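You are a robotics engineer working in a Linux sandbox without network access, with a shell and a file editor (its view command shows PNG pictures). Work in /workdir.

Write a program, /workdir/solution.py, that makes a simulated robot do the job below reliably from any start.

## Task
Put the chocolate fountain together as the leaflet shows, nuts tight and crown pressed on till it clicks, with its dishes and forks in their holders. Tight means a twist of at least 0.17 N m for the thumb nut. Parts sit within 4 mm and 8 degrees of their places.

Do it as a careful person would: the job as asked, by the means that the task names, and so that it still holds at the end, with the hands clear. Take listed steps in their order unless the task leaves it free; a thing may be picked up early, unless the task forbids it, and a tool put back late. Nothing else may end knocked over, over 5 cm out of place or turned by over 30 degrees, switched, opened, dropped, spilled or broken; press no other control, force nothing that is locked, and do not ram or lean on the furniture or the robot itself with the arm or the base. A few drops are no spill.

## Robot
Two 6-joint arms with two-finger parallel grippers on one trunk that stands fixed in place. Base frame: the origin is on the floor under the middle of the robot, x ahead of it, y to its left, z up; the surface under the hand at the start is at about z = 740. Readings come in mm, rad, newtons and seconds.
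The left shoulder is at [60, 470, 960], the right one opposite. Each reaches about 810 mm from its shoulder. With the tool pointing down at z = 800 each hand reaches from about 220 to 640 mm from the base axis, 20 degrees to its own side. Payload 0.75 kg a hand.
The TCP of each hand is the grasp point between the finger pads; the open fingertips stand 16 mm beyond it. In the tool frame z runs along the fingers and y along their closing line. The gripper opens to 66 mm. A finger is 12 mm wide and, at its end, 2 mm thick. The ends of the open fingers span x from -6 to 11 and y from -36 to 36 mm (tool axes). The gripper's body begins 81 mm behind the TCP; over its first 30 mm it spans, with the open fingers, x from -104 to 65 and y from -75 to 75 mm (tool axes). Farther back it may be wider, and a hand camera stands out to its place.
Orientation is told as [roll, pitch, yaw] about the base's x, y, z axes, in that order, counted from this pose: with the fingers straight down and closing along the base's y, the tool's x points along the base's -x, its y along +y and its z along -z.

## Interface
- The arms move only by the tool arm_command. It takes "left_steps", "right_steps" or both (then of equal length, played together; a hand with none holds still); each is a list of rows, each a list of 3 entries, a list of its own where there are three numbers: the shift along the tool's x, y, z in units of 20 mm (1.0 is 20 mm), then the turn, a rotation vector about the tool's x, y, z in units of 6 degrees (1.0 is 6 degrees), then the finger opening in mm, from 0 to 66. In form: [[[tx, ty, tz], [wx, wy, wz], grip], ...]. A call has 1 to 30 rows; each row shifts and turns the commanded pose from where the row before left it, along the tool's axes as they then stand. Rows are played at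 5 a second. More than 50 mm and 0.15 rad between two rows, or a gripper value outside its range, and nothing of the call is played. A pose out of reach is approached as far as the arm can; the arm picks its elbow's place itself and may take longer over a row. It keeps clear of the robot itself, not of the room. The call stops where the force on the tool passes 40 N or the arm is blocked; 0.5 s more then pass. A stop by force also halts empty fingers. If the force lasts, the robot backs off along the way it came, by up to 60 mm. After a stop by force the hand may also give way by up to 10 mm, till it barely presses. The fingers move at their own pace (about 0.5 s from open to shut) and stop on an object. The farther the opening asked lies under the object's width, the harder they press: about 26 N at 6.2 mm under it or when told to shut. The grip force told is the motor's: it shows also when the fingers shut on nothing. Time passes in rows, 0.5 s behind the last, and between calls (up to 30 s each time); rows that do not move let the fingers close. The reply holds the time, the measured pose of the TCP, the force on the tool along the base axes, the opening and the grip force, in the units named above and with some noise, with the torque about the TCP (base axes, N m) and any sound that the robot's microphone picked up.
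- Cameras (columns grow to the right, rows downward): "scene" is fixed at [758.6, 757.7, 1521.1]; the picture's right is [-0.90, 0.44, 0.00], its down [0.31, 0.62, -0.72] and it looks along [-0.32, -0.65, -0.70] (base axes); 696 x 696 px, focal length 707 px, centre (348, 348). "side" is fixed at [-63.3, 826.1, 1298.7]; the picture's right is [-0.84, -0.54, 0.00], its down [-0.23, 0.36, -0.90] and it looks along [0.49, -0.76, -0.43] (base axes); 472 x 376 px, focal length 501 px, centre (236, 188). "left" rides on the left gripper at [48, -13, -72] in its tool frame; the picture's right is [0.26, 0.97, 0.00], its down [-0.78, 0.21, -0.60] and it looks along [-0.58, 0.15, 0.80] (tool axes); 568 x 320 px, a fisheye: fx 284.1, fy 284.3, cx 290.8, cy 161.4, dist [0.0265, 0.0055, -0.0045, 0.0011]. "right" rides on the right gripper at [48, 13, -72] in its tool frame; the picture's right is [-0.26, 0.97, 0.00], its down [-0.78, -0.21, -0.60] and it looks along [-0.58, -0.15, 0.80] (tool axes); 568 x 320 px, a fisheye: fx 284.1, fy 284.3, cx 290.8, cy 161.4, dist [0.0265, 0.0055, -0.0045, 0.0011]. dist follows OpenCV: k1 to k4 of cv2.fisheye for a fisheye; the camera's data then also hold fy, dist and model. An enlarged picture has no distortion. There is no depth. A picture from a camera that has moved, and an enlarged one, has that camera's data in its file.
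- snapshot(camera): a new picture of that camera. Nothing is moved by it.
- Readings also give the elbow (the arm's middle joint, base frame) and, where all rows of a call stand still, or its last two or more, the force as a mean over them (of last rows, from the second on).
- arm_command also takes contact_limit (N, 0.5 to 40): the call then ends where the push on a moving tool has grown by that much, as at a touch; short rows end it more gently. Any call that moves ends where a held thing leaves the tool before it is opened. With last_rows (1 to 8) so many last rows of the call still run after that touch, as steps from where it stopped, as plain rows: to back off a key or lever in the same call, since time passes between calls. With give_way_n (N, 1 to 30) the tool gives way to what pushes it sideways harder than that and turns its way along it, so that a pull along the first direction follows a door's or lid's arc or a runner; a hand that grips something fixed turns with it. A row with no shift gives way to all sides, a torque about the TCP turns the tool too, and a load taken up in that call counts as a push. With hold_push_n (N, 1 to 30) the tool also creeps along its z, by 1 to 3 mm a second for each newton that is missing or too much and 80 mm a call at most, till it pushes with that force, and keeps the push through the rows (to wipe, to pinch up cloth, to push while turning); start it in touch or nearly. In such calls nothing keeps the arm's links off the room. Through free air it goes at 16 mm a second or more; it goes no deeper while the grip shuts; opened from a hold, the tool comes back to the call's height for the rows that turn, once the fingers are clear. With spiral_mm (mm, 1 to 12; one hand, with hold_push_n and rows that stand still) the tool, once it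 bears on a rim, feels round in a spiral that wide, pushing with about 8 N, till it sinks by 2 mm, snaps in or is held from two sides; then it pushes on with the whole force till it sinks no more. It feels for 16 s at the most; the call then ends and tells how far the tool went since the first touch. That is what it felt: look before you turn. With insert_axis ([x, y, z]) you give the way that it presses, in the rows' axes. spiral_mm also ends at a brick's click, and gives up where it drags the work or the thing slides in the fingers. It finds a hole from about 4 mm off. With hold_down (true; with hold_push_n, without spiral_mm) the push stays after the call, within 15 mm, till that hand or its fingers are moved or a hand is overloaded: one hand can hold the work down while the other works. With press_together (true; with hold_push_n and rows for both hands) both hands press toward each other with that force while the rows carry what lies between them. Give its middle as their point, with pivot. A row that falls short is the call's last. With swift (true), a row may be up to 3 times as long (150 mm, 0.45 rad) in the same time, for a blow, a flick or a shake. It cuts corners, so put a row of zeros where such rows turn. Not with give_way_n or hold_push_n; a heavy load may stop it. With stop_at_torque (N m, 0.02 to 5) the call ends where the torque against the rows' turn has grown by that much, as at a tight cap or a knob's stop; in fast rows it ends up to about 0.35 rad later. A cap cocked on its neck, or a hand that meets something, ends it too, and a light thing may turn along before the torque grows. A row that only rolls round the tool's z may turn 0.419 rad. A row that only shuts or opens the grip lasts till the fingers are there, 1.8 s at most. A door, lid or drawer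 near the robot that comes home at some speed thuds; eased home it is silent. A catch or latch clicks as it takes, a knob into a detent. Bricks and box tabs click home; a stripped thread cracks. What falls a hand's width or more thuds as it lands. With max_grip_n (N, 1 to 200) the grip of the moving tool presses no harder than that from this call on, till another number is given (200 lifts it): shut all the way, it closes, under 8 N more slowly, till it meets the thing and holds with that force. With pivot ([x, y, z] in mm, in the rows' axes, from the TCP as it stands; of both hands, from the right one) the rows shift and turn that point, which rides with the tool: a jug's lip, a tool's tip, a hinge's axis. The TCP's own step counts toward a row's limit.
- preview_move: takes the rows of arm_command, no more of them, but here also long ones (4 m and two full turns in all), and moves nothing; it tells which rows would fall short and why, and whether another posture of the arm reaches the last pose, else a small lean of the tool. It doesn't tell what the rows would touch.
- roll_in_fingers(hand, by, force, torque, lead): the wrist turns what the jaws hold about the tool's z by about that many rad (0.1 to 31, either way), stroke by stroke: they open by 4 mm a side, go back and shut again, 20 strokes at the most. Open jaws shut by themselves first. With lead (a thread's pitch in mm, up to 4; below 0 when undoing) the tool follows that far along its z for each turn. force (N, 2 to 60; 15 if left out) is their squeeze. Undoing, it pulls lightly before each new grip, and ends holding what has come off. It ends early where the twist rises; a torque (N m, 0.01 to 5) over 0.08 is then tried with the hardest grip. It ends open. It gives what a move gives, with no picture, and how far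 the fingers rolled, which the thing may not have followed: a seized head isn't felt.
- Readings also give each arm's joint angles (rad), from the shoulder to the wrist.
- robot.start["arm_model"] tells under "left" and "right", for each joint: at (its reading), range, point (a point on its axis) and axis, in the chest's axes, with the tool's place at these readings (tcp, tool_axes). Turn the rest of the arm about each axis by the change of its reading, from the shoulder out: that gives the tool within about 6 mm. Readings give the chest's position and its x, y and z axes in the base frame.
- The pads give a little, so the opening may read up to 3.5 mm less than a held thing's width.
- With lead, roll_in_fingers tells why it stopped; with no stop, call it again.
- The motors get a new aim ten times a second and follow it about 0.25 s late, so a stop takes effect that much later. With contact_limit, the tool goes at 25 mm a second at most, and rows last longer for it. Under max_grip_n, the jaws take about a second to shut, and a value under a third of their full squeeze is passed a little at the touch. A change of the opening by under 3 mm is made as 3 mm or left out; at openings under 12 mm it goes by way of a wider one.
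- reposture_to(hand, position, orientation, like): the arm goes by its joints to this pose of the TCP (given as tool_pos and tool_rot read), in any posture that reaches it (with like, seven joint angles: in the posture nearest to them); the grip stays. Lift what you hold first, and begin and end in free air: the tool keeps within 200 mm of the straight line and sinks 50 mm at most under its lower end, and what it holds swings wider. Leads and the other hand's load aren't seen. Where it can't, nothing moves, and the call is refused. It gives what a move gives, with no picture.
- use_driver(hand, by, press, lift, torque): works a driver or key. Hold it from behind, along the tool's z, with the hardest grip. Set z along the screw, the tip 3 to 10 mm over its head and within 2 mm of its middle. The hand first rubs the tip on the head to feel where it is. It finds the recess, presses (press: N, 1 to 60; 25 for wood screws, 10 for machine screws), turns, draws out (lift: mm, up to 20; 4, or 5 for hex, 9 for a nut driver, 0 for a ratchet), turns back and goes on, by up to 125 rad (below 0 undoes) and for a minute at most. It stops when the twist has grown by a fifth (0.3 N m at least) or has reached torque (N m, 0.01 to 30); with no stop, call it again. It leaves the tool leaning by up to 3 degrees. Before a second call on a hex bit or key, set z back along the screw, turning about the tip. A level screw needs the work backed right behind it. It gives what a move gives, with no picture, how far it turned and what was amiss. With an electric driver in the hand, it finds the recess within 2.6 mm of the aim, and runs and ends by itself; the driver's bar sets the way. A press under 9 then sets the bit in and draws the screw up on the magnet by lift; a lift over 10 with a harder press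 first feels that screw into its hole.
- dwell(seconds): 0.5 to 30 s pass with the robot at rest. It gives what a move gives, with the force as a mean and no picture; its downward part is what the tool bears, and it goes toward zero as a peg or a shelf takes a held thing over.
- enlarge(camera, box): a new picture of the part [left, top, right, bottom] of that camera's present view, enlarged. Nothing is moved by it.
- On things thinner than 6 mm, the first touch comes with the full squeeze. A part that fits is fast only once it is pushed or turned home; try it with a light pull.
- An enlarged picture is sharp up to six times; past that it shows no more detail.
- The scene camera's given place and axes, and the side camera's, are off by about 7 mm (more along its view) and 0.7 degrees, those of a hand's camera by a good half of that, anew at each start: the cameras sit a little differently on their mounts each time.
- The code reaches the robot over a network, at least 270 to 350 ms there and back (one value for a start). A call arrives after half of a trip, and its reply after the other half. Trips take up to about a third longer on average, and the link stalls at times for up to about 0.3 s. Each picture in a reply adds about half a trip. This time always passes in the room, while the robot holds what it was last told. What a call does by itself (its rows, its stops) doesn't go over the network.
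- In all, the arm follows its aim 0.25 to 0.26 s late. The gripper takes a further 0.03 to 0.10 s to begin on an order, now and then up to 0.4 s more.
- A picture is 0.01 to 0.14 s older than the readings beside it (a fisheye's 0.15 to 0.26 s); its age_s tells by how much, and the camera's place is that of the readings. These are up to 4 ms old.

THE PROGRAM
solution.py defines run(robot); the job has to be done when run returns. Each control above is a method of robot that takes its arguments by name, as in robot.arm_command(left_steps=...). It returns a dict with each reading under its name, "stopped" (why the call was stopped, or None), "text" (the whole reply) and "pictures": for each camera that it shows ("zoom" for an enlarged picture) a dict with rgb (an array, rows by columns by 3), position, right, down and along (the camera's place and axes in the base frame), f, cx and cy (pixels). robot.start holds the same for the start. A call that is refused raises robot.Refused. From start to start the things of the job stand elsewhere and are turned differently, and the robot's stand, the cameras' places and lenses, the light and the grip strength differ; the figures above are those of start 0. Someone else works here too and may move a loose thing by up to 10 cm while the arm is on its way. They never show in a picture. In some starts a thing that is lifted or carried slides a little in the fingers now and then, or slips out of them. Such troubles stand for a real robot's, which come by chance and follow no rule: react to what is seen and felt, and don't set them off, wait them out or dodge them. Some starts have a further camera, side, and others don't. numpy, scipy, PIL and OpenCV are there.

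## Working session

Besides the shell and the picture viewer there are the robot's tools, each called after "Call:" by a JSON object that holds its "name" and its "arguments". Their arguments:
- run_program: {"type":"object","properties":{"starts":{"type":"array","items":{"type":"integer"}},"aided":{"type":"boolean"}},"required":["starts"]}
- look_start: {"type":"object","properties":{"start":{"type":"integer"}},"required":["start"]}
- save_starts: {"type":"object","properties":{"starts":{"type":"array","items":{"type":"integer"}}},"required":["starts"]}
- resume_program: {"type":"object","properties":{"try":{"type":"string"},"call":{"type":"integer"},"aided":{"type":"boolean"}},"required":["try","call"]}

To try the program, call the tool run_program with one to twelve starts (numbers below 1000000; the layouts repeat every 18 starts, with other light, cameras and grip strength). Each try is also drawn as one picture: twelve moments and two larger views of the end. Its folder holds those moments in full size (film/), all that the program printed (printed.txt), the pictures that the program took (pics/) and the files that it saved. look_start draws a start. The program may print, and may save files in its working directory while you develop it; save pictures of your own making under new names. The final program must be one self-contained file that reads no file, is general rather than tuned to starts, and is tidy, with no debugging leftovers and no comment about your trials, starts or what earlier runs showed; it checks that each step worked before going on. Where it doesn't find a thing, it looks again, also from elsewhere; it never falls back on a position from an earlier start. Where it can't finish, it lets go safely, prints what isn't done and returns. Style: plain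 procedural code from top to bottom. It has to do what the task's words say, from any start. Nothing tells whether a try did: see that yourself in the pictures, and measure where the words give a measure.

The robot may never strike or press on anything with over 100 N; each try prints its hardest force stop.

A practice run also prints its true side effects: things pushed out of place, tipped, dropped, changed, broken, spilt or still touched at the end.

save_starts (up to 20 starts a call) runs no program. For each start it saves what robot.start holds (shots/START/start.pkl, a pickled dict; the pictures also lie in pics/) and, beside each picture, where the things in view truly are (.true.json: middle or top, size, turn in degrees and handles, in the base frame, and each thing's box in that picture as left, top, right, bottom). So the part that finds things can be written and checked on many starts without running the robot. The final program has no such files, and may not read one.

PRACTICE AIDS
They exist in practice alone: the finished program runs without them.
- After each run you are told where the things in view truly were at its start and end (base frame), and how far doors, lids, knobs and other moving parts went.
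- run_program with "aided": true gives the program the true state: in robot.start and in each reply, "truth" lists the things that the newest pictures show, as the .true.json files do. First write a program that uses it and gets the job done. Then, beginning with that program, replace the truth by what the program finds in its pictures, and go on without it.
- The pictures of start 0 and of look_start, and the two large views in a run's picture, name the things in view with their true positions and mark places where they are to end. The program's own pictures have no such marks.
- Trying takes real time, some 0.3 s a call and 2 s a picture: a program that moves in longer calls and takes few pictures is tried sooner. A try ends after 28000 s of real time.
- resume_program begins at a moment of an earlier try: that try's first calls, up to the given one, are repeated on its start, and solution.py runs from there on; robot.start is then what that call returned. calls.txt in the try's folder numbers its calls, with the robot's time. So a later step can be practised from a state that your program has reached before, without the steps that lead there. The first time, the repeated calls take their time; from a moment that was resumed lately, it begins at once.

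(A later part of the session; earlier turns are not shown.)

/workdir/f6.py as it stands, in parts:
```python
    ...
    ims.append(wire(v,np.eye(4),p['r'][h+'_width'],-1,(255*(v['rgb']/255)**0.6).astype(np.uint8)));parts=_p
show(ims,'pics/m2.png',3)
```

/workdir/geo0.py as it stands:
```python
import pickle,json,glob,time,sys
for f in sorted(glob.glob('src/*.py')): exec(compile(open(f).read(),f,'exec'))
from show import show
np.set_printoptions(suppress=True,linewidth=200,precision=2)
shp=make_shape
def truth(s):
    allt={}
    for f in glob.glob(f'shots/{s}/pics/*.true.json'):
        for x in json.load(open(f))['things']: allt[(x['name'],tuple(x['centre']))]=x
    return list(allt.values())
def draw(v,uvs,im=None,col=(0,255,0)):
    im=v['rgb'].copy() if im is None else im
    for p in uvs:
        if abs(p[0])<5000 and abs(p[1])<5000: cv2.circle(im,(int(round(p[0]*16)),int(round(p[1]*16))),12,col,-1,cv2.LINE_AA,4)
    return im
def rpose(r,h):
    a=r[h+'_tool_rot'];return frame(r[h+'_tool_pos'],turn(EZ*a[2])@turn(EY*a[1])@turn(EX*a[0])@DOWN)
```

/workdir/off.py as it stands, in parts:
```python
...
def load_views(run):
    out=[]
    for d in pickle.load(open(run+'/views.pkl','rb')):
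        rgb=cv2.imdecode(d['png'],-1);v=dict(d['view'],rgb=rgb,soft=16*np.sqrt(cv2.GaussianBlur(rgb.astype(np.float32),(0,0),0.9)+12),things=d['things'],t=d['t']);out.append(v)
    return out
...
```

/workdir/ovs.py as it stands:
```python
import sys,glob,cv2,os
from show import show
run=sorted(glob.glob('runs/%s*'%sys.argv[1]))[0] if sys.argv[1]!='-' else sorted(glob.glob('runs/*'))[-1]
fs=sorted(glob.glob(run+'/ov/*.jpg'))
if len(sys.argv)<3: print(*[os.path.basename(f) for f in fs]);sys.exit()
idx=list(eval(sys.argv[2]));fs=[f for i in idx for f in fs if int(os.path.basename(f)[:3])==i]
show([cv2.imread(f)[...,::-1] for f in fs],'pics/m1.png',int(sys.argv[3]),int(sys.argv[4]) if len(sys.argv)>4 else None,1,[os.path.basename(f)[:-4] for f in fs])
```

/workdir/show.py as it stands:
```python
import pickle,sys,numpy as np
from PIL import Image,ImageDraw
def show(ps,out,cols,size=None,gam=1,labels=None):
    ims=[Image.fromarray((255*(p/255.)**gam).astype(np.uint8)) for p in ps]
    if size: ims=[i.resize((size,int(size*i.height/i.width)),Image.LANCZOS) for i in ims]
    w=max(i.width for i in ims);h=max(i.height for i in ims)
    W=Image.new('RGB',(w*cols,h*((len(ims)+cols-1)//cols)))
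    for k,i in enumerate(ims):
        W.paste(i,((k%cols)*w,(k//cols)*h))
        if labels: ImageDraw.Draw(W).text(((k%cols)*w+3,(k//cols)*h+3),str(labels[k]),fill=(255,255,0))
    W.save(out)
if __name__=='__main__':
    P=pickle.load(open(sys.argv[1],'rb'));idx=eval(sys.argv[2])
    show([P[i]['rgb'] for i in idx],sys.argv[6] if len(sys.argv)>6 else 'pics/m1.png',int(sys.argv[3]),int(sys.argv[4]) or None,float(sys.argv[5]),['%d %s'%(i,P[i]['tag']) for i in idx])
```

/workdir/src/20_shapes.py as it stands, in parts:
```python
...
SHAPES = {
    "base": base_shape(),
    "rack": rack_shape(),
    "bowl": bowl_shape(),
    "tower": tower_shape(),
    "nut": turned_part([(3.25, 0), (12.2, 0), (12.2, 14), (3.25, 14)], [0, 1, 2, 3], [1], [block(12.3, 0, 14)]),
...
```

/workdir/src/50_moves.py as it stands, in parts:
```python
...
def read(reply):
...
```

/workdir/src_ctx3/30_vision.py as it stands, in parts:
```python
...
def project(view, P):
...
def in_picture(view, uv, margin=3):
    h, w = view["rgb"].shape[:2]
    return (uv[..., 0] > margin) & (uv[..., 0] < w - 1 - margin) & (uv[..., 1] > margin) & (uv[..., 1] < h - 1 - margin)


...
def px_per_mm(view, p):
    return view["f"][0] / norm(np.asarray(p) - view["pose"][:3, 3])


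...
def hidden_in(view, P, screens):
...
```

```bash
cd /workdir; grep -v "stroke" runs/033_start0/printed.txt | cut -c1-130 | grep -v "held\|close\|CHECKPOINT ..p" | sed -n '1,175p'; grep stroke runs/033_start0/printed.txt | sed -n '1,12p;50,90p' | awk '{print $1,$(NF-8),$(NF-7),$(NF-6),$(NF-5),$(NF-4),$(NF-3),$(NF-2),$(NF-1),$NF}'
```

```text
[593] BASE 0.80 782 [ 1.6   0.51 -0.  ] lean [-0. -0.] yaw -0.24
[606] screw nut left o1 0.85 n181 [-0.38 55.86 78.38] lean [0.05 0.01] yaw -0.00
[637] screw nut left o2 0.87 n164 [-1.27 56.4  78.22] lean [0.01 0.02] yaw -0.00
[653] screw nut left o3 0.88 n155 [-2.16 56.86 78.27] lean [ 0.01 -0.01] yaw 0.00
[666] BASE 0.80 769 [-1.38  0.84 -0.  ] lean [-0. -0.] yaw 0.40
[666] MEASURED bowl [-0.42  0.84 -0.24] [-0.02  0.05] True
[666] MEASURED tower [ 0.01  0.61 -0.41] [ 0.02 -0.05] True
[666] CHECKPOINT 02 call 324
[666] BASE 0.79 782 [-0.03 -0.04 -0.  ] lean [-0. -0.] yaw 0.00
[679] above nut left o8 0.82 n170 [-217.63  164.29   -4.43] lean [-39.43   0.46] yaw 0.02
[679] PLAN nut left relay 10.9 [-217.63  164.29   -4.43] [-180.   30.    1.]
[706] miss [ 0.29 -1.2   0.83] width 23.3
[730] PLAN nut right direct 4.9 [-179.35   29.87    0.  ] [  0. -56.  84.]
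[759] miss [-0.13 -0.77 -0.01] width 24.0
[770] MEASURED nut [ 1.45  1.46 26.23] [-0.54  0.63] True
[775] MEASURED nut [ 0.48 -1.25 13.11] [-0.14 -0.07] True
[784] peck aim [0. 0.] hover [ 1.19 -0.89  9.72] got [ 0.03 -0.28  1.42] [-1.  -0.3 -0.8]
[786] MEASURED nut [ 0.11 -0.39 -0.19] [-0.05 -0.12] True
[792] MEASURED nut [-0.   -0.45 -0.2 ] [0.03 0.06] True
[801] screw nut right o29 0.87 n198 [ -0.99 -57.26  84.41] lean [0.05 0.1 ] yaw -104.95
[844] screw nut right o30 0.91 n187 [ -1.98 -58.65  83.79] lean [0.03 0.03] yaw -0.00
[871] screw nut right o31 0.84 n181 [ -2.65 -59.21  83.18] lean [0.04 0.04] yaw -0.00
[898] screw nut right o32 0.91 n168 [ -3.13 -59.67  82.28] lean [-0.05  0.02] yaw 0.00
[926] screw nut right o33 0.92 n164 [ -4.17 -60.32  81.86] lean [0.05 0.03] yaw -0.00
[954] screw nut right o34 0.88 n161 [ -5.   -60.97  81.18] lean [0.04 0.02] yaw -0.00
[981] screw nut right o35 0.87 n153 [ -5.3  -61.49  80.53] lean [-0.02  0.02] yaw 0.00
[1008] screw nut right o36 0.88 n127 [ -6.04 -62.32  80.01] lean [0.   0.02] yaw 0.00
[1036] screw nut right o37 0.85 n111 [ -7.55 -63.9   79.55] lean [0.02 0.06] yaw -0.00
[1063] screw nut right o38 0.86 n101 [ -8.28 -63.83  78.68] lean [0.01 0.02] yaw -0.00
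[1078] screw nut right o39 0.88 n93 [ -8.86 -64.66  78.52] lean [0.02 0.04] yaw -0.00
[1093] screw nut right o40 0.91 n81 [ -8.92 -64.02  77.81] lean [-0.01 -0.01] yaw -0.00
[1107] screw nut right o41 0.90 n79 [ -9.34 -64.45  77.94] lean [0. 0.] yaw 0.00
[1121] screw nut right o42 0.89 n75 [ -9.26 -64.21  77.87] lean [ 0.01 -0.01] yaw 0.00
[1133] BASE 0.27 784 [-1.35 -1.07  0.  ] lean [ 0. -0.] yaw 0.06
[1133] BASE 0.79 775 [-7.6  -8.34 -0.  ] lean [-0.  0.] yaw -1.59
[1133] MEASURED bowl [-0.07  0.16  0.02] [-0.02  0.02] True
[1133] MEASURED tower [-0.03  0.28  0.05] [ 0.04 -0.12] True
[1133] CHECKPOINT 03 call 564
[1133] BASE 0.79 786 [-0.02  0.03 -0.  ] lean [-0.  0.] yaw -0.01
[1133] PLAN auger right direct 4.6 [153.66 -49.18   0.  ] [-0.45  0.9  75.5 ]
[1133] lean auger scene o47 0.70 n89 [153.37 -49.2    0.07] lean [-0.   -0.19] yaw -0.00
[1133] lean auger side o48 0.81 n60 [152.91 -49.74  -0.11] lean [ 0.33 -0.65] yaw 0.00
[1161] miss [ 0.38  0.8  -0.42] width 11.2
[1172] measure auger scene o53 0.25 n79 [ -6.1   -1.07 255.44] lean [2.01 0.48] yaw -30.37
[1172] measure auger side o54 0.35 n44 [ -5.64  -2.22 257.06] lean [2.53 0.45] yaw -30.38
[1172]   scene fails right 0.0 0
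[1172] MEASURED auger [ -4.52  -2.33 180.21] [1.79 0.42] True
[1176] measure auger scene o56 0.26 n80 [  1.23   1.08 246.89] lean [-0.31  0.15] yaw -30.05
[1176] measure auger side o57 0.35 n46 [  0.45   1.36 247.68] lean [-0.11 -0.68] yaw -30.05
[1176]   scene fails right 0.0 0
[1176] MEASURED auger [  0.75   0.43 171.67] [ 0.13 -0.13] True
[1182] peck aim [0. 0.] hover [ -0.46  -0.94 168.34] got [  1.39   1.18 167.63] [3.6 5.2 5.2]
[1186] peck aim [0. 0.] hover [ -0.54   0.88 171.28] got [  0.67   1.84 167.51] [2.7 4.3 4.8]
[1193] peck aim [ 0.   -0.15] hover [  0.37   0.27 167.87] got [  1.05   1.29 167.51] [4.3 6.2 6.8]
[1198] peck aim [-0.15 -0.15] hover [  0.56  -0.11 169.47] got [  0.31   0.49 167.59] [-2.1 -4.6  1.1]
[1202] peck aim [-0.15 -0.3 ] hover [ -0.22  -0.28 168.65] got [  0.06  -0.15 167.39] [-2.7 -4.6 -0.7]
[1204] measure auger scene o60 0.31 n82 [-10.77  -4.79 257.66] lean [3.26 2.1 ] yaw -30.39
[1204] measure auger side o61 0.52 n43 [-11.97  -5.9  257.54] lean [4.22 2.42] yaw -30.43
[1204]   scene fails right 0.0 0
[1204] MEASURED auger [-11.33  -6.44 182.18] [4.26 1.95] True
[1209] measure auger scene o63 0.29 n82 [ -0.26   1.32 247.04] lean [-0.3   0.34] yaw -30.36
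[1209] measure auger side o64 0.47 n46 [ -0.64   1.67 247.38] lean [ 0.76 -0.14] yaw -30.36
[1209]   scene fails right 0.0 0
[1209] MEASURED auger [ -0.51   0.83 171.56] [ 0.02 -0.46] True
[1215] peck aim [0. 0.] hover [ -0.22   0.92 168.43] got [ -0.81  -2.28 157.36] [-1.4 -3.1 -2.2]
[1226] MEASURED auger [0.91 0.73 0.77] [-0.43 -0.14] True
[1233] MEASURED auger [0.71 0.04 0.53] [-0.28  0.31] True
[1244] CHECKPOINT 04 call 625
[1244] BASE 0.79 788 [-0. -0. -0.] lean [-0.  0.] yaw 0.00
[1244] PLAN large tier right direct 3.5 [  79.8  -260.3     0.03] [ -0.42   0.82 117.  ]
[1266] miss [-0.06 -0.23  0.68] width 44.4
[1279] MEASURED large tier [  0.15  -3.12 151.03] [0.39 0.82] True
[1286] MEASURED large tier [ 0.78 -0.63 39.78] [-0.    0.23] True
[1296] peck aim [0. 0.] hover [-0.85 -0.31 36.99] got [-0.21  0.81 31.8 ] [-3.1 -2.1 -1. ]
[1299] MEASURED large tier [-0.03  0.09  0.01] [-0.43  0.  ] True
[1306] MEASURED large tier [-0.39  0.13 -0.11] [-0.09  0.06] True
[1316] CHECKPOINT 05 call 663
[1316] BASE 0.79 786 [-0.01  0.01 -0.  ] lean [-0. -0.] yaw -0.00
[1316] PLAN medium tier right direct 3.2 [ 104.68 -414.99   -0.03] [ -0.4    0.74 153.  ]
[1334] miss [-0.74  0.73 -0.14] width 38.7
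[1343] MEASURED medium tier [ -1.13  -1.5  118.98] [0.32 0.53] True
[1351] measure medium tier scene o95 0.44 n146 [ -0.2    0.54 194.46] lean [-0.52 -0.8 ] yaw 74.71
[1351] MEASURED medium tier [-0.24 -0.97 41.53] [-0.46  0.17] True
[1359] peck aim [0. 0.] hover [-0.25  0.49 38.8 ] got [-0.66 -0.4  27.44] [-2.7 -4.1 -2.5]
[1362] MEASURED medium tier [ 0.41  0.15 -0.11] [0.11 0.11] True
[1368] MEASURED medium tier [ 0.45  0.08 -0.2 ] [0.03 0.12] True
[1378] CHECKPOINT 06 call 698
[1378] BASE 0.79 787 [ 0.04  0.05 -0.  ] lean [-0. -0.] yaw 0.00
[1378] PLAN small tier right direct 2.9 [ -76.58 -252.63   -0.12] [ -0.37   0.66 189.  ]
[1399] miss [0.51 0.84 1.47] width 33.9
[1409] MEASURED small tier [-1.76  1.55 84.03] [0.3 0.3] True
[1416] MEASURED small tier [ 0.61 -1.4  36.67] [0.06 0.24] True
[1424] peck aim [0. 0.] hover [-0.48 -0.6  32.95] got [-0.16  0.34 26.28] [-0.7 -0.8 -1.3]
[1427] MEASURED small tier [ 0.35  0.52 -0.08] [-0.02  0.14] True
[1434] MEASURED small tier [ 0.45  0.37 -0.3 ] [ 0.01 -0.02] True
[1444] CHECKPOINT 07 call 736
[1444] BASE 0.79 788 [ 0.04  0.05 -0.  ] lean [-0. -0.] yaw 0.01
[1444] PLAN crown left direct 2.5 [-144.17  214.15   -0.27] [ -0.34   0.57 233.  ]
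[1463] miss [ 1.33 -1.32  1.41] width 37.4
[1475] measure crown left o127 0.58 n160 [ -0.14   1.28 274.21] lean [ 1.61 -0.54] yaw 74.91
[1475] MEASURED crown [-0.17  1.02 41.81] [ 0.65 -0.08] True
[1481] measure crown left o130 0.59 n159 [  0.11   0.64 247.11] lean [ 0.29 -0.27] yaw 75.00
[1481] MEASURED crown [-0.2   0.55 14.88] [ 0.1 -0. ] True
[1490] peck aim [0. 0.] hover [ 0.55  0.46 10.77] got [ 0.25 -0.41  5.71] [ 0.   0.1 -1. ]
[1492] measure crown left o133 0.60 n140 [  0.37  -0.09 233.37] lean [ 0.24 -1.23] yaw 75.05
[1492] MEASURED crown [ 0.03 -0.57  0.85] [ 1.26 -1.63] True
[1500] MEASURED crown [-0.27  0.1   0.97] [-0.  0.] True
[1513] press 0 [1.11 0.14 2.5 ] [ 4.6 -4.3  1.5]
[1514] press 5 [0.85 0.41 1.09] [ 5.9 -6.3  8.7]
   TEXT ['heard: snap'] ['heard']
[1516] press 9 [0.41 1.48 0.44] [ 2.7 -2.7  4.2]
[1526] CHECKPOINT 08 call 784
[1526] BASE 0.79 790 [ 0.03 -0.06 -0.  ] lean [-0. -0.] yaw 0.00
[1526] PLAN dish left direct 3.3 [-156.21  -67.32   -0.01] [  0. 152.  12.]
[1548] miss [-0.2  -0.67  0.79] width 49.7
[1559] MEASURED dish [-0.04  1.08 27.57] [ 0.2  -0.18] True
[1564] MEASURED dish [-0.64  0.15 12.96] [ 0.17 -0.01] True
[1570] peck aim [0. 0.] hover [-0.38 -0.79 10.46] got [ 0.63 -0.8   0.86] [ 0.1 -0.8 -0.6]
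[1571] MEASURED dish [ 1.01 -0.43  0.26] [-0.34  0.  ] True
[1578] MEASURED dish [ 1.   -0.38  0.  ] [-0.    0.07] True
[1587] CHECKPOINT 09 call 818
[1587] BASE 0.79 695 [ 0.02  0.   -0.  ] lean [-0. -0.] yaw -0.01
[1587] PLAN dish right direct 3.0 [-195.49 -263.83   -0.21] [   0. -152.   12.]
[1607] miss [1.82 0.91 1.01] width 49.7
[1618] MEASURED dish [-0.72 -2.99 27.55] [-0.84  0.92] True
[1624] MEASURED dish [-0.39 -1.48 12.49] [0.17 0.07] True
[1631] peck aim [0. 0.] hover [-0.75 -0.82 10.31] got [-0.85  0.08  0.21] [ 0.1 -0.4 -0.7]
[1633] MEASURED dish [0.55 1.22 0.28] [-0.16 -0.25] True
[1640] MEASURED dish [0.55 0.98 0.1 ] [-0.05  0.11] True
[1649] CHECKPOINT 10 call 854
[1649] BASE 0.78 688 [ 0.01  0.02 -0.  ] lean [-0. -0.] yaw 0.00
[1649] PLAN fork left relay 2.6 [149.04 130.7   -0.  ] [ -64. -124.   12.]
[1649] lean fork scene o170 0.89 n121 [148.86 130.69   0.02] lean [ 0.02 -0.29] yaw 0.00
[1649] lean fork side o171 0.95 n69 [148.52 130.02   0.04] lean [ 0.42 -0.5 ] yaw -0.00
[1697] miss [1.69 2.23 1.15] width 10.8
[1711] MEASURED fork [-1.2   2.1  59.66] [ 2.9  -1.03] True
[1718] MEASURED fork [-3.04  5.45 43.42] [ 1.94 -1.87] True
[1724] peck aim [0. 0.] hover [ 0.67 -0.28 44.1 ] got [-1.5   0.27 27.81] [-0.1 -0.3 -1.7]
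[1727] MEASURED fork [ 1.04 -2.41  2.36] [-0.44  0.23] True
[1731] MEASURED fork [ 0.95 -2.25  2.41] [-0.07  0.14] True
[1737] MEASURED fork [-0.61  0.66 54.5 ] [ 0.63 -0.57] True
[1743] MEASURED fork [-1.04  0.48 44.72] [ 0.14 -0.22] True
[1748] peck aim [0. 0.] hover [-1.04  0.48 44.72] got [-1.51  0.46 31.38] [0.  0.1 0.1]
[1751] MEASURED fork [ 1.51 -1.13  0.26] [-0.33  0.28] True
[1758] PLAN fork right direct 1.1 [ -62.49 -125.13   12.26] [  64. -124.   12.]
[1778] lean fork scene o198 0.96 n32 [ -63.64 -124.71   12.24] lean [ 1.36 -1.97] yaw 0.01
[1778] lean fork side o199 0.97 n65 [ -62.63 -125.42   12.5 ] lean [ 0.67 -1.87] yaw 0.01
[1797] miss [-0.15 -0.32  0.13] width 10.8
[1807] MEASURED fork [ 2.7   5.48 58.16] [-1.41 -2.8 ] True
[1814] MEASURED fork [ 0.87  1.66 45.06] [-0.22 -0.8 ] True
[1820] peck aim [0. 0.] hover [-0.73  0.01 42.3 ] got [ 2.47  2.58 39.98] [3.2 1.7 4.1]
[1825] peck aim [0. 0.] hover [-1.64 -1.09 42.18] got [ 2.28  2.25 40.27] [2.1 2.1 2.8]
[1831] peck aim [0. 0.] hover [-0.31  0.51 41.  ] got [ 0.5   3.25 40.26] [-0.9 -0.5  1.4]
[1834] peck aim [0. 0.] hover [ 0.48  0.43 44.72] got [ 0.46  2.06 40.15] [-0.1  1.1  3.2]
[1838] peck aim [ 0.   -0.15] hover [-1.56 -0.4  42.2 ] got [-0.81  1.37 39.94] [-0.7 -1.2  1.6]
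[1841] measure fork side o212 0.56 n11 [  62.05 -128.27   67.38] lean [1.63 1.89] yaw -60.15
[1841] MEASURED fork [-1.46 -3.74 53.65] [0.93 1.25] True
[1847] MEASURED fork [ 0.33  2.01 45.38] [-0.09 -0.06] True
[1854] peck aim [0. 0.] hover [ 0.43  0.42 43.28] got [ 0.69  3.16 40.04] [ 0.4 -0.6  4.1]
[1859] peck aim [0. 0.] hover [-1.58 -0.53 40.95] got [ 0.35 -0.8  34.98] [-3.2 -1.9 -0.5]
[1862] MEASURED fork [ 0.89 -0.41 -0.07] [-0.13  0.03] True
[1869] measure fork scene o220 0.23 n108 [  63.39 -124.06   11.85] lean [0.03 0.03] yaw -60.14
[1869] measure fork side o221 0.55 n6 [  65.01 -124.19   11.63] lean [0.31 0.63] yaw -60.14
[1869] measure fork right o222 0.52 n92 [  64.68 -125.92   14.4 ] lean [-1.93 -1.68] yaw -60.14
[1869] MEASURED fork [ 0.73 -1.31  1.58] [-1.67 -1.09] True
[1878] CHECKPOINT 11 call 968
[1878] BASE 0.78 687 [ 0.06 -0.02 -0.  ] lean [-0. -0.] yaw 0.01
[1878] PLAN fork left direct 1.1 [147.52 190.67  -0.  ] [ -64. -124.   12.]
[1878] lean fork scene o223 0.88 n123 [147.97 190.58   0.04] lean [-2.01 -4.38] yaw -0.06
[1878] lean fork side o224 0.96 n67 [147.77 190.96  -0.04] lean [-1.44 -5.08] yaw -0.03
[1911] miss [ 0.55 -0.33 -0.06] width 10.8
[1926] MEASURED fork [-2.79  0.74 55.29] [ 1.37 -0.81] True
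[1933] MEASURED fork [ 0.38  0.51 46.32] [-0.02  0.  ] True
[1939] peck aim [0. 0.] hover [ 0.58  0.71 42.41] got [ 0.53  0.73 32.36] [ 1.5 -2.5  0.4]
[1942] MEASURED fork [ 2.02 -1.77  2.42] [-0.66 -0.13] True
[626] -3.01 0.39] w 23.3 lag 8.3 tw 0.20 [166.0]
[628] -2.11 0.26] w 23.8 lag 18.9 tw 0.23 [165.0]
[631] -3.3 -0.76] w 24.2 lag 23.2 tw 0.21 [165.0]
[634] -3.36 0.64] w 23.3 lag 15.5 tw 0.24 [165.0]
[642] -2.89 -0.51] w 23.3 lag 14.4 tw 0.10 [165.0]
[645] -2.3 -1.37] w 23.8 lag 17.4 tw 0.19 [165.0]
[648] -2.47 0.24] w 24.2 lag 18.2 tw 0.22 [165.0]
[651] -2.91 -1.18] w 23.8 lag 20.6 tw 0.22 [165.0]
[821] -2.26] w 23.3 lag -0.0 tw -0.01 [-69.0, 165.0]
[825] -1.08] w 23.8 lag 13.8 tw 0.02 [-106.0, 165.0]
[830] -0.37] w 24.0 lag 2.8 tw 0.01 [-145.0, 165.0]
[834] -0.07] w 23.3 lag 2.6 tw -0.03 [175.0, 165.0]
[1007] 0.38] w 24.0 lag 13.4 tw -0.00 [-138.0, 164.0]
[1013] 0.91] w 24.0 lag 4.7 tw 0.00 [-176.0, 164.0]
[1018] 1.21] w 23.5 lag 14.4 tw 0.00 [146.0, 164.0]
[1022] -0.21] w 23.5 lag 11.1 tw -0.01 [110.0, 164.0]
[1026] ] w 23.8 lag 13.1 tw -0.00 [74.0, 164.0]
[1030] ] w 24.0 lag 12.8 tw -0.02 [38.0, 164.0]
[1034] ] w 23.8 lag 12.7 tw -0.00 [1.0, 164.0]
[1041] 1.22] w 23.5 lag 1.4 tw 0.00 [-36.0, 164.0]
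[1045] 0.11] w 23.5 lag 6.8 tw -0.02 [-72.0, 164.0]
[1049] 0.82] w 24.0 lag 5.2 tw -0.01 [-109.0, 164.0]
[1053] 0.81] w 24.0 lag 6.4 tw -0.00 [-146.0, 164.0]
[1058] 0.11] w 23.5 lag 2.0 tw 0.02 [176.0, 164.0]
[1062] 1.09] w 23.5 lag 14.8 tw -0.01 [139.0, 164.0]
[1067] 1.32] w 24.0 lag 0.4 tw 0.03 [121.0, 164.0]
[1071] ] w 23.8 lag 4.3 tw -0.05 [102.0, 164.0]
[1074] 0.22] w 23.5 lag -1.7 tw -0.04 [84.0, 164.0]
[1077] 2.32] w 24.0 lag -4.4 tw -0.02 [66.0, 164.0]
[1082] ] w 23.5 lag -0.3 tw 0.02 [42.0, 164.0]
[1086] 0.68] w 24.0 lag 8.3 tw -0.01 [24.0, 163.0]
[1088] 0.68] w 23.8 lag 12.5 tw 0.00 [6.0, 163.0]
[1091] 0.11] w 23.5 lag 15.4 tw 0.09 [-8.0, 163.0]
[1098] -0.98] w 23.3 lag 11.7 tw 0.20 [-19.0, 163.0]
[1100] 1.19] w 23.5 lag 23.8 tw 0.23 [-22.0, 163.0]
[1103] 1.27] w 23.3 lag 25.8 tw 0.26 [-27.0, 163.0]
[1106] 0.59] w 23.8 lag 28.6 tw 0.29 [-29.0, 163.0]
[1112] -0.99] w 24.0 lag 20.7 tw 0.10 [-29.0, 163.0]
[1115] -0.23] w 23.5 lag 5.8 tw 0.14 [-29.0, 163.0]
[1117] 1.45] w 23.5 lag 30.3 tw 0.19 [-29.0, 163.0]
[1120] 1.38] w 23.8 lag 28.4 tw 0.23 [-29.0, 163.0]
```

View /workdir/runs/033_start0/film.png

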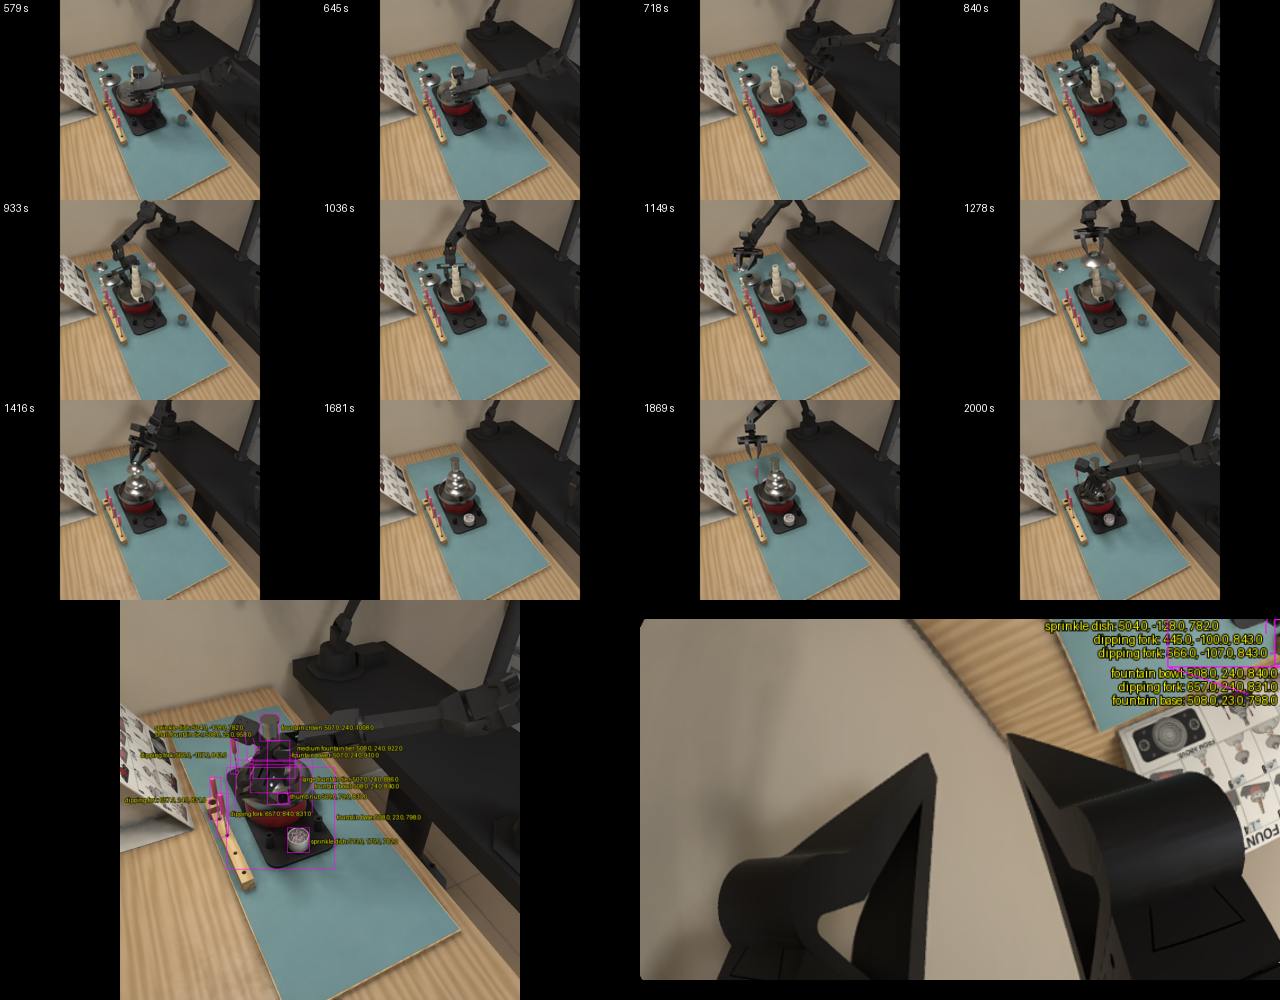

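```bash
cd /workdir; python3 - <<'E'
import json,glob
for f in glob.glob('shots/0/pics/*scene.true.json'):
    d=json.load(open(f))
    print([k for k in d])
    for x in d['things']:
        if 'fork' in x['name'] or 'base' in x['name'] or 'auger' in x['name']: print(x)
    for k in d:
        if k!='things': print(k,d[k])
E
python3 ovs.py runs/033_start0 "[228,229,230,231,235,236,237,251,252,253,254,256]" 4 330
```

```text
['time_s', 'things']
{'name': 'fountain auger', 'centre': [660.0, -30.0, 845.0], 'size': [18.0, 18.0, 186.0], 'yaw': -90.0, 'tilt': 0, 'foot_top_z': [752.0, 938.0], 'box': [138, 271, 167, 357]}
{'name': 'dipping fork', 'centre': [658.0, 208.0, 831.0], 'size': [12.0, 12.0, 158.0], 'yaw': -90.0, 'tilt': 2, 'foot_top_z': [752.0, 910.0], 'box': [200, 404, 218, 478]}
{'name': 'dipping fork', 'centre': [660.0, 150.0, 831.0], 'size': [12.0, 12.0, 158.0], 'yaw': -90.0, 'tilt': 0, 'foot_top_z': [752.0, 910.0], 'box': [182, 373, 202, 444]}
{'name': 'dipping fork', 'centre': [658.0, 88.0, 831.0], 'size': [12.0, 12.0, 158.0], 'yaw': -90.0, 'tilt': 2, 'foot_top_z': [752.0, 910.0], 'box': [169, 340, 189, 413]}
{'name': 'dipping fork', 'centre': [659.0, 28.0, 831.0], 'size': [12.0, 12.0, 158.0], 'yaw': -90.0, 'tilt': 2, 'foot_top_z': [752.0, 910.0], 'box': [156, 312, 175, 384]}
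{'name': 'fountain base', 'centre': [515.0, 30.0, 798.0], 'size': [380.0, 176.0, 92.0], 'yaw': -90.0, 'tilt': 0, 'foot_top_z': [752.0, 844.0], 'box': [180, 278, 373, 473]}
time_s 0.0Traceback (most recent call last):
  File "/workdir/ovs.py", line 3, in <module>
    run=sorted(glob.glob('runs/%s*'%sys.argv[1]))[0] if sys.argv[1]!='-' else sorted(glob.glob('runs/*'))[-1]
        ~~~~~~~~~~~~~~~~~~~~~~~~~~~~~~~~~~~~~~~~~^^^
IndexError: list index out of range
```

View /workdir/pics/m1.png

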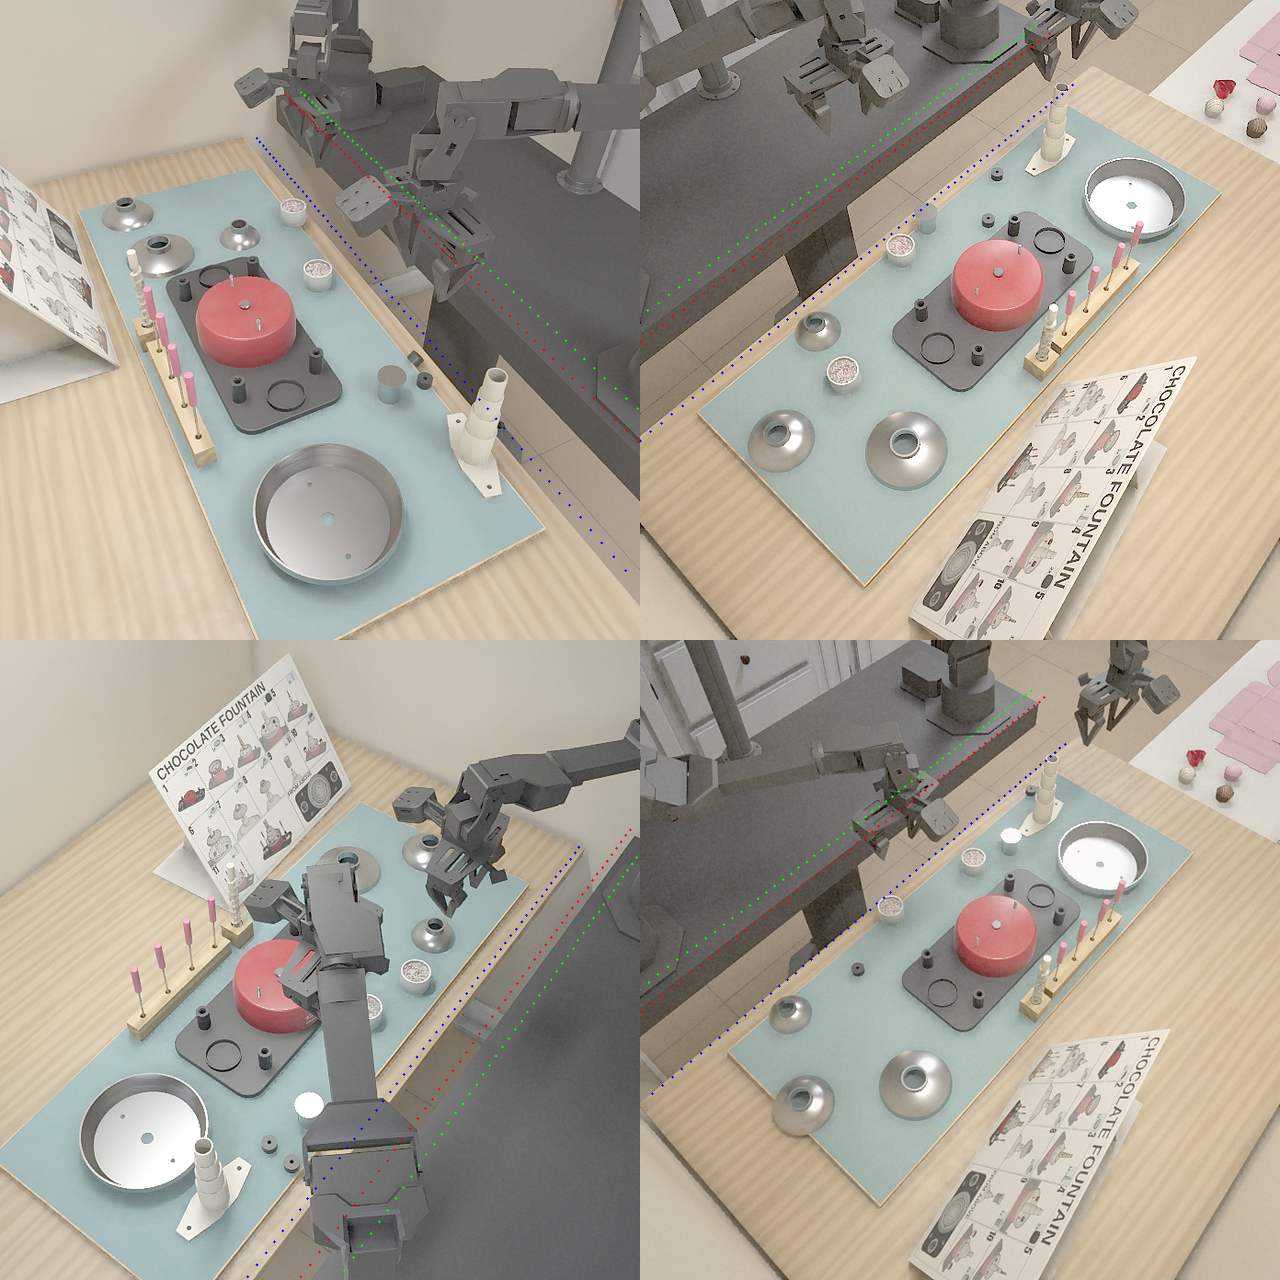

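```bash
cd /workdir && python3 ovs.py 033 "[228,229,230,231,235,236,237,251,252,253,254,256]" 4 330
```

```text
(no output)
```

View /workdir/pics/m1.png

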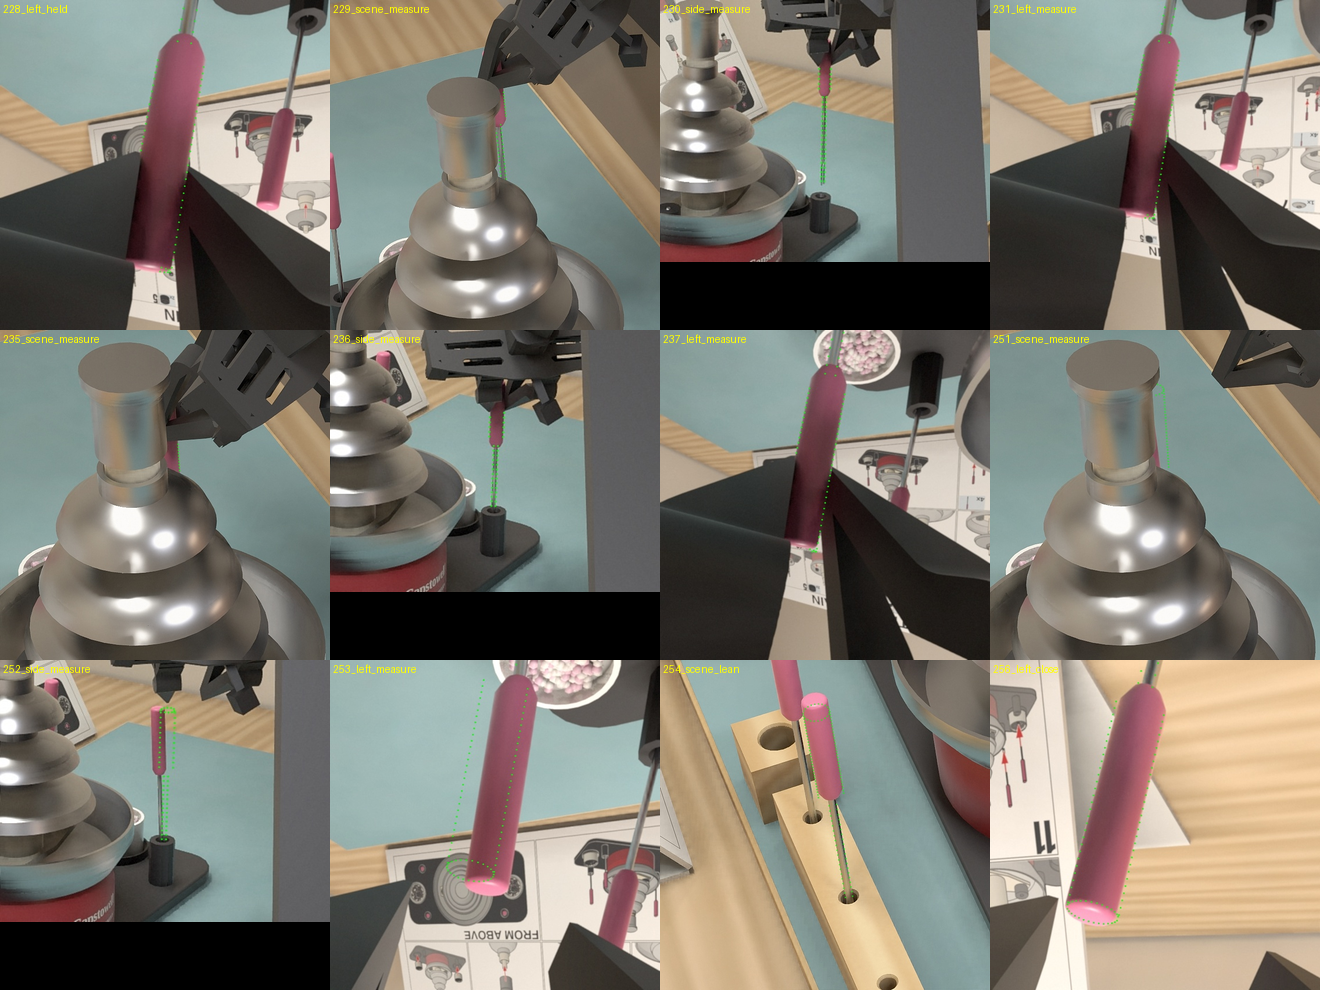

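```bash
cd /workdir && cat > t16.py <<'E'
exec(open('off.py').read())
V=load_views('runs/033_start0')
ims=[]
for v in V:
    if 1705<v['t']<1960 and v['name'] in('side','scene'):
        F=[p for n,p in v['things'] if n=='fork' and p[2,3]>45]
        if not F: continue
        p=F[0][:3,3];c=project(v,p);s=px_per_mm(v,p)
        if not in_picture(v,c) or hidden_in(v,p[None],[(SHAPES[n],M) for n,M in v['things'] if n!='fork'])[0]: continue
        k=330/(50*s);A=np.array([[k,0,165-k*c[0]],[0,k,165-k*c[1]]])
        im=cv2.warpAffine((255*(v['rgb']/255)**.7).astype(np.uint8),A,(330,330),flags=cv2.INTER_CUBIC)
        cv2.circle(im,(165,165),1,(0,255,0),-1);cv2.putText(im,'%s %d s%.1f'%(v['name'],v['t'],s),(3,14),0,.5,(255,255,0))
        ims.append(im)
ims=ims[:8];ims+=[0*ims[0]]*(8-len(ims))
cv2.imwrite('pics/m2.png',np.vstack([np.hstack(ims[:4]),np.hstack(ims[4:8])])[...,::-1])
E
python3 t16.py
```

```text
(no output)
```

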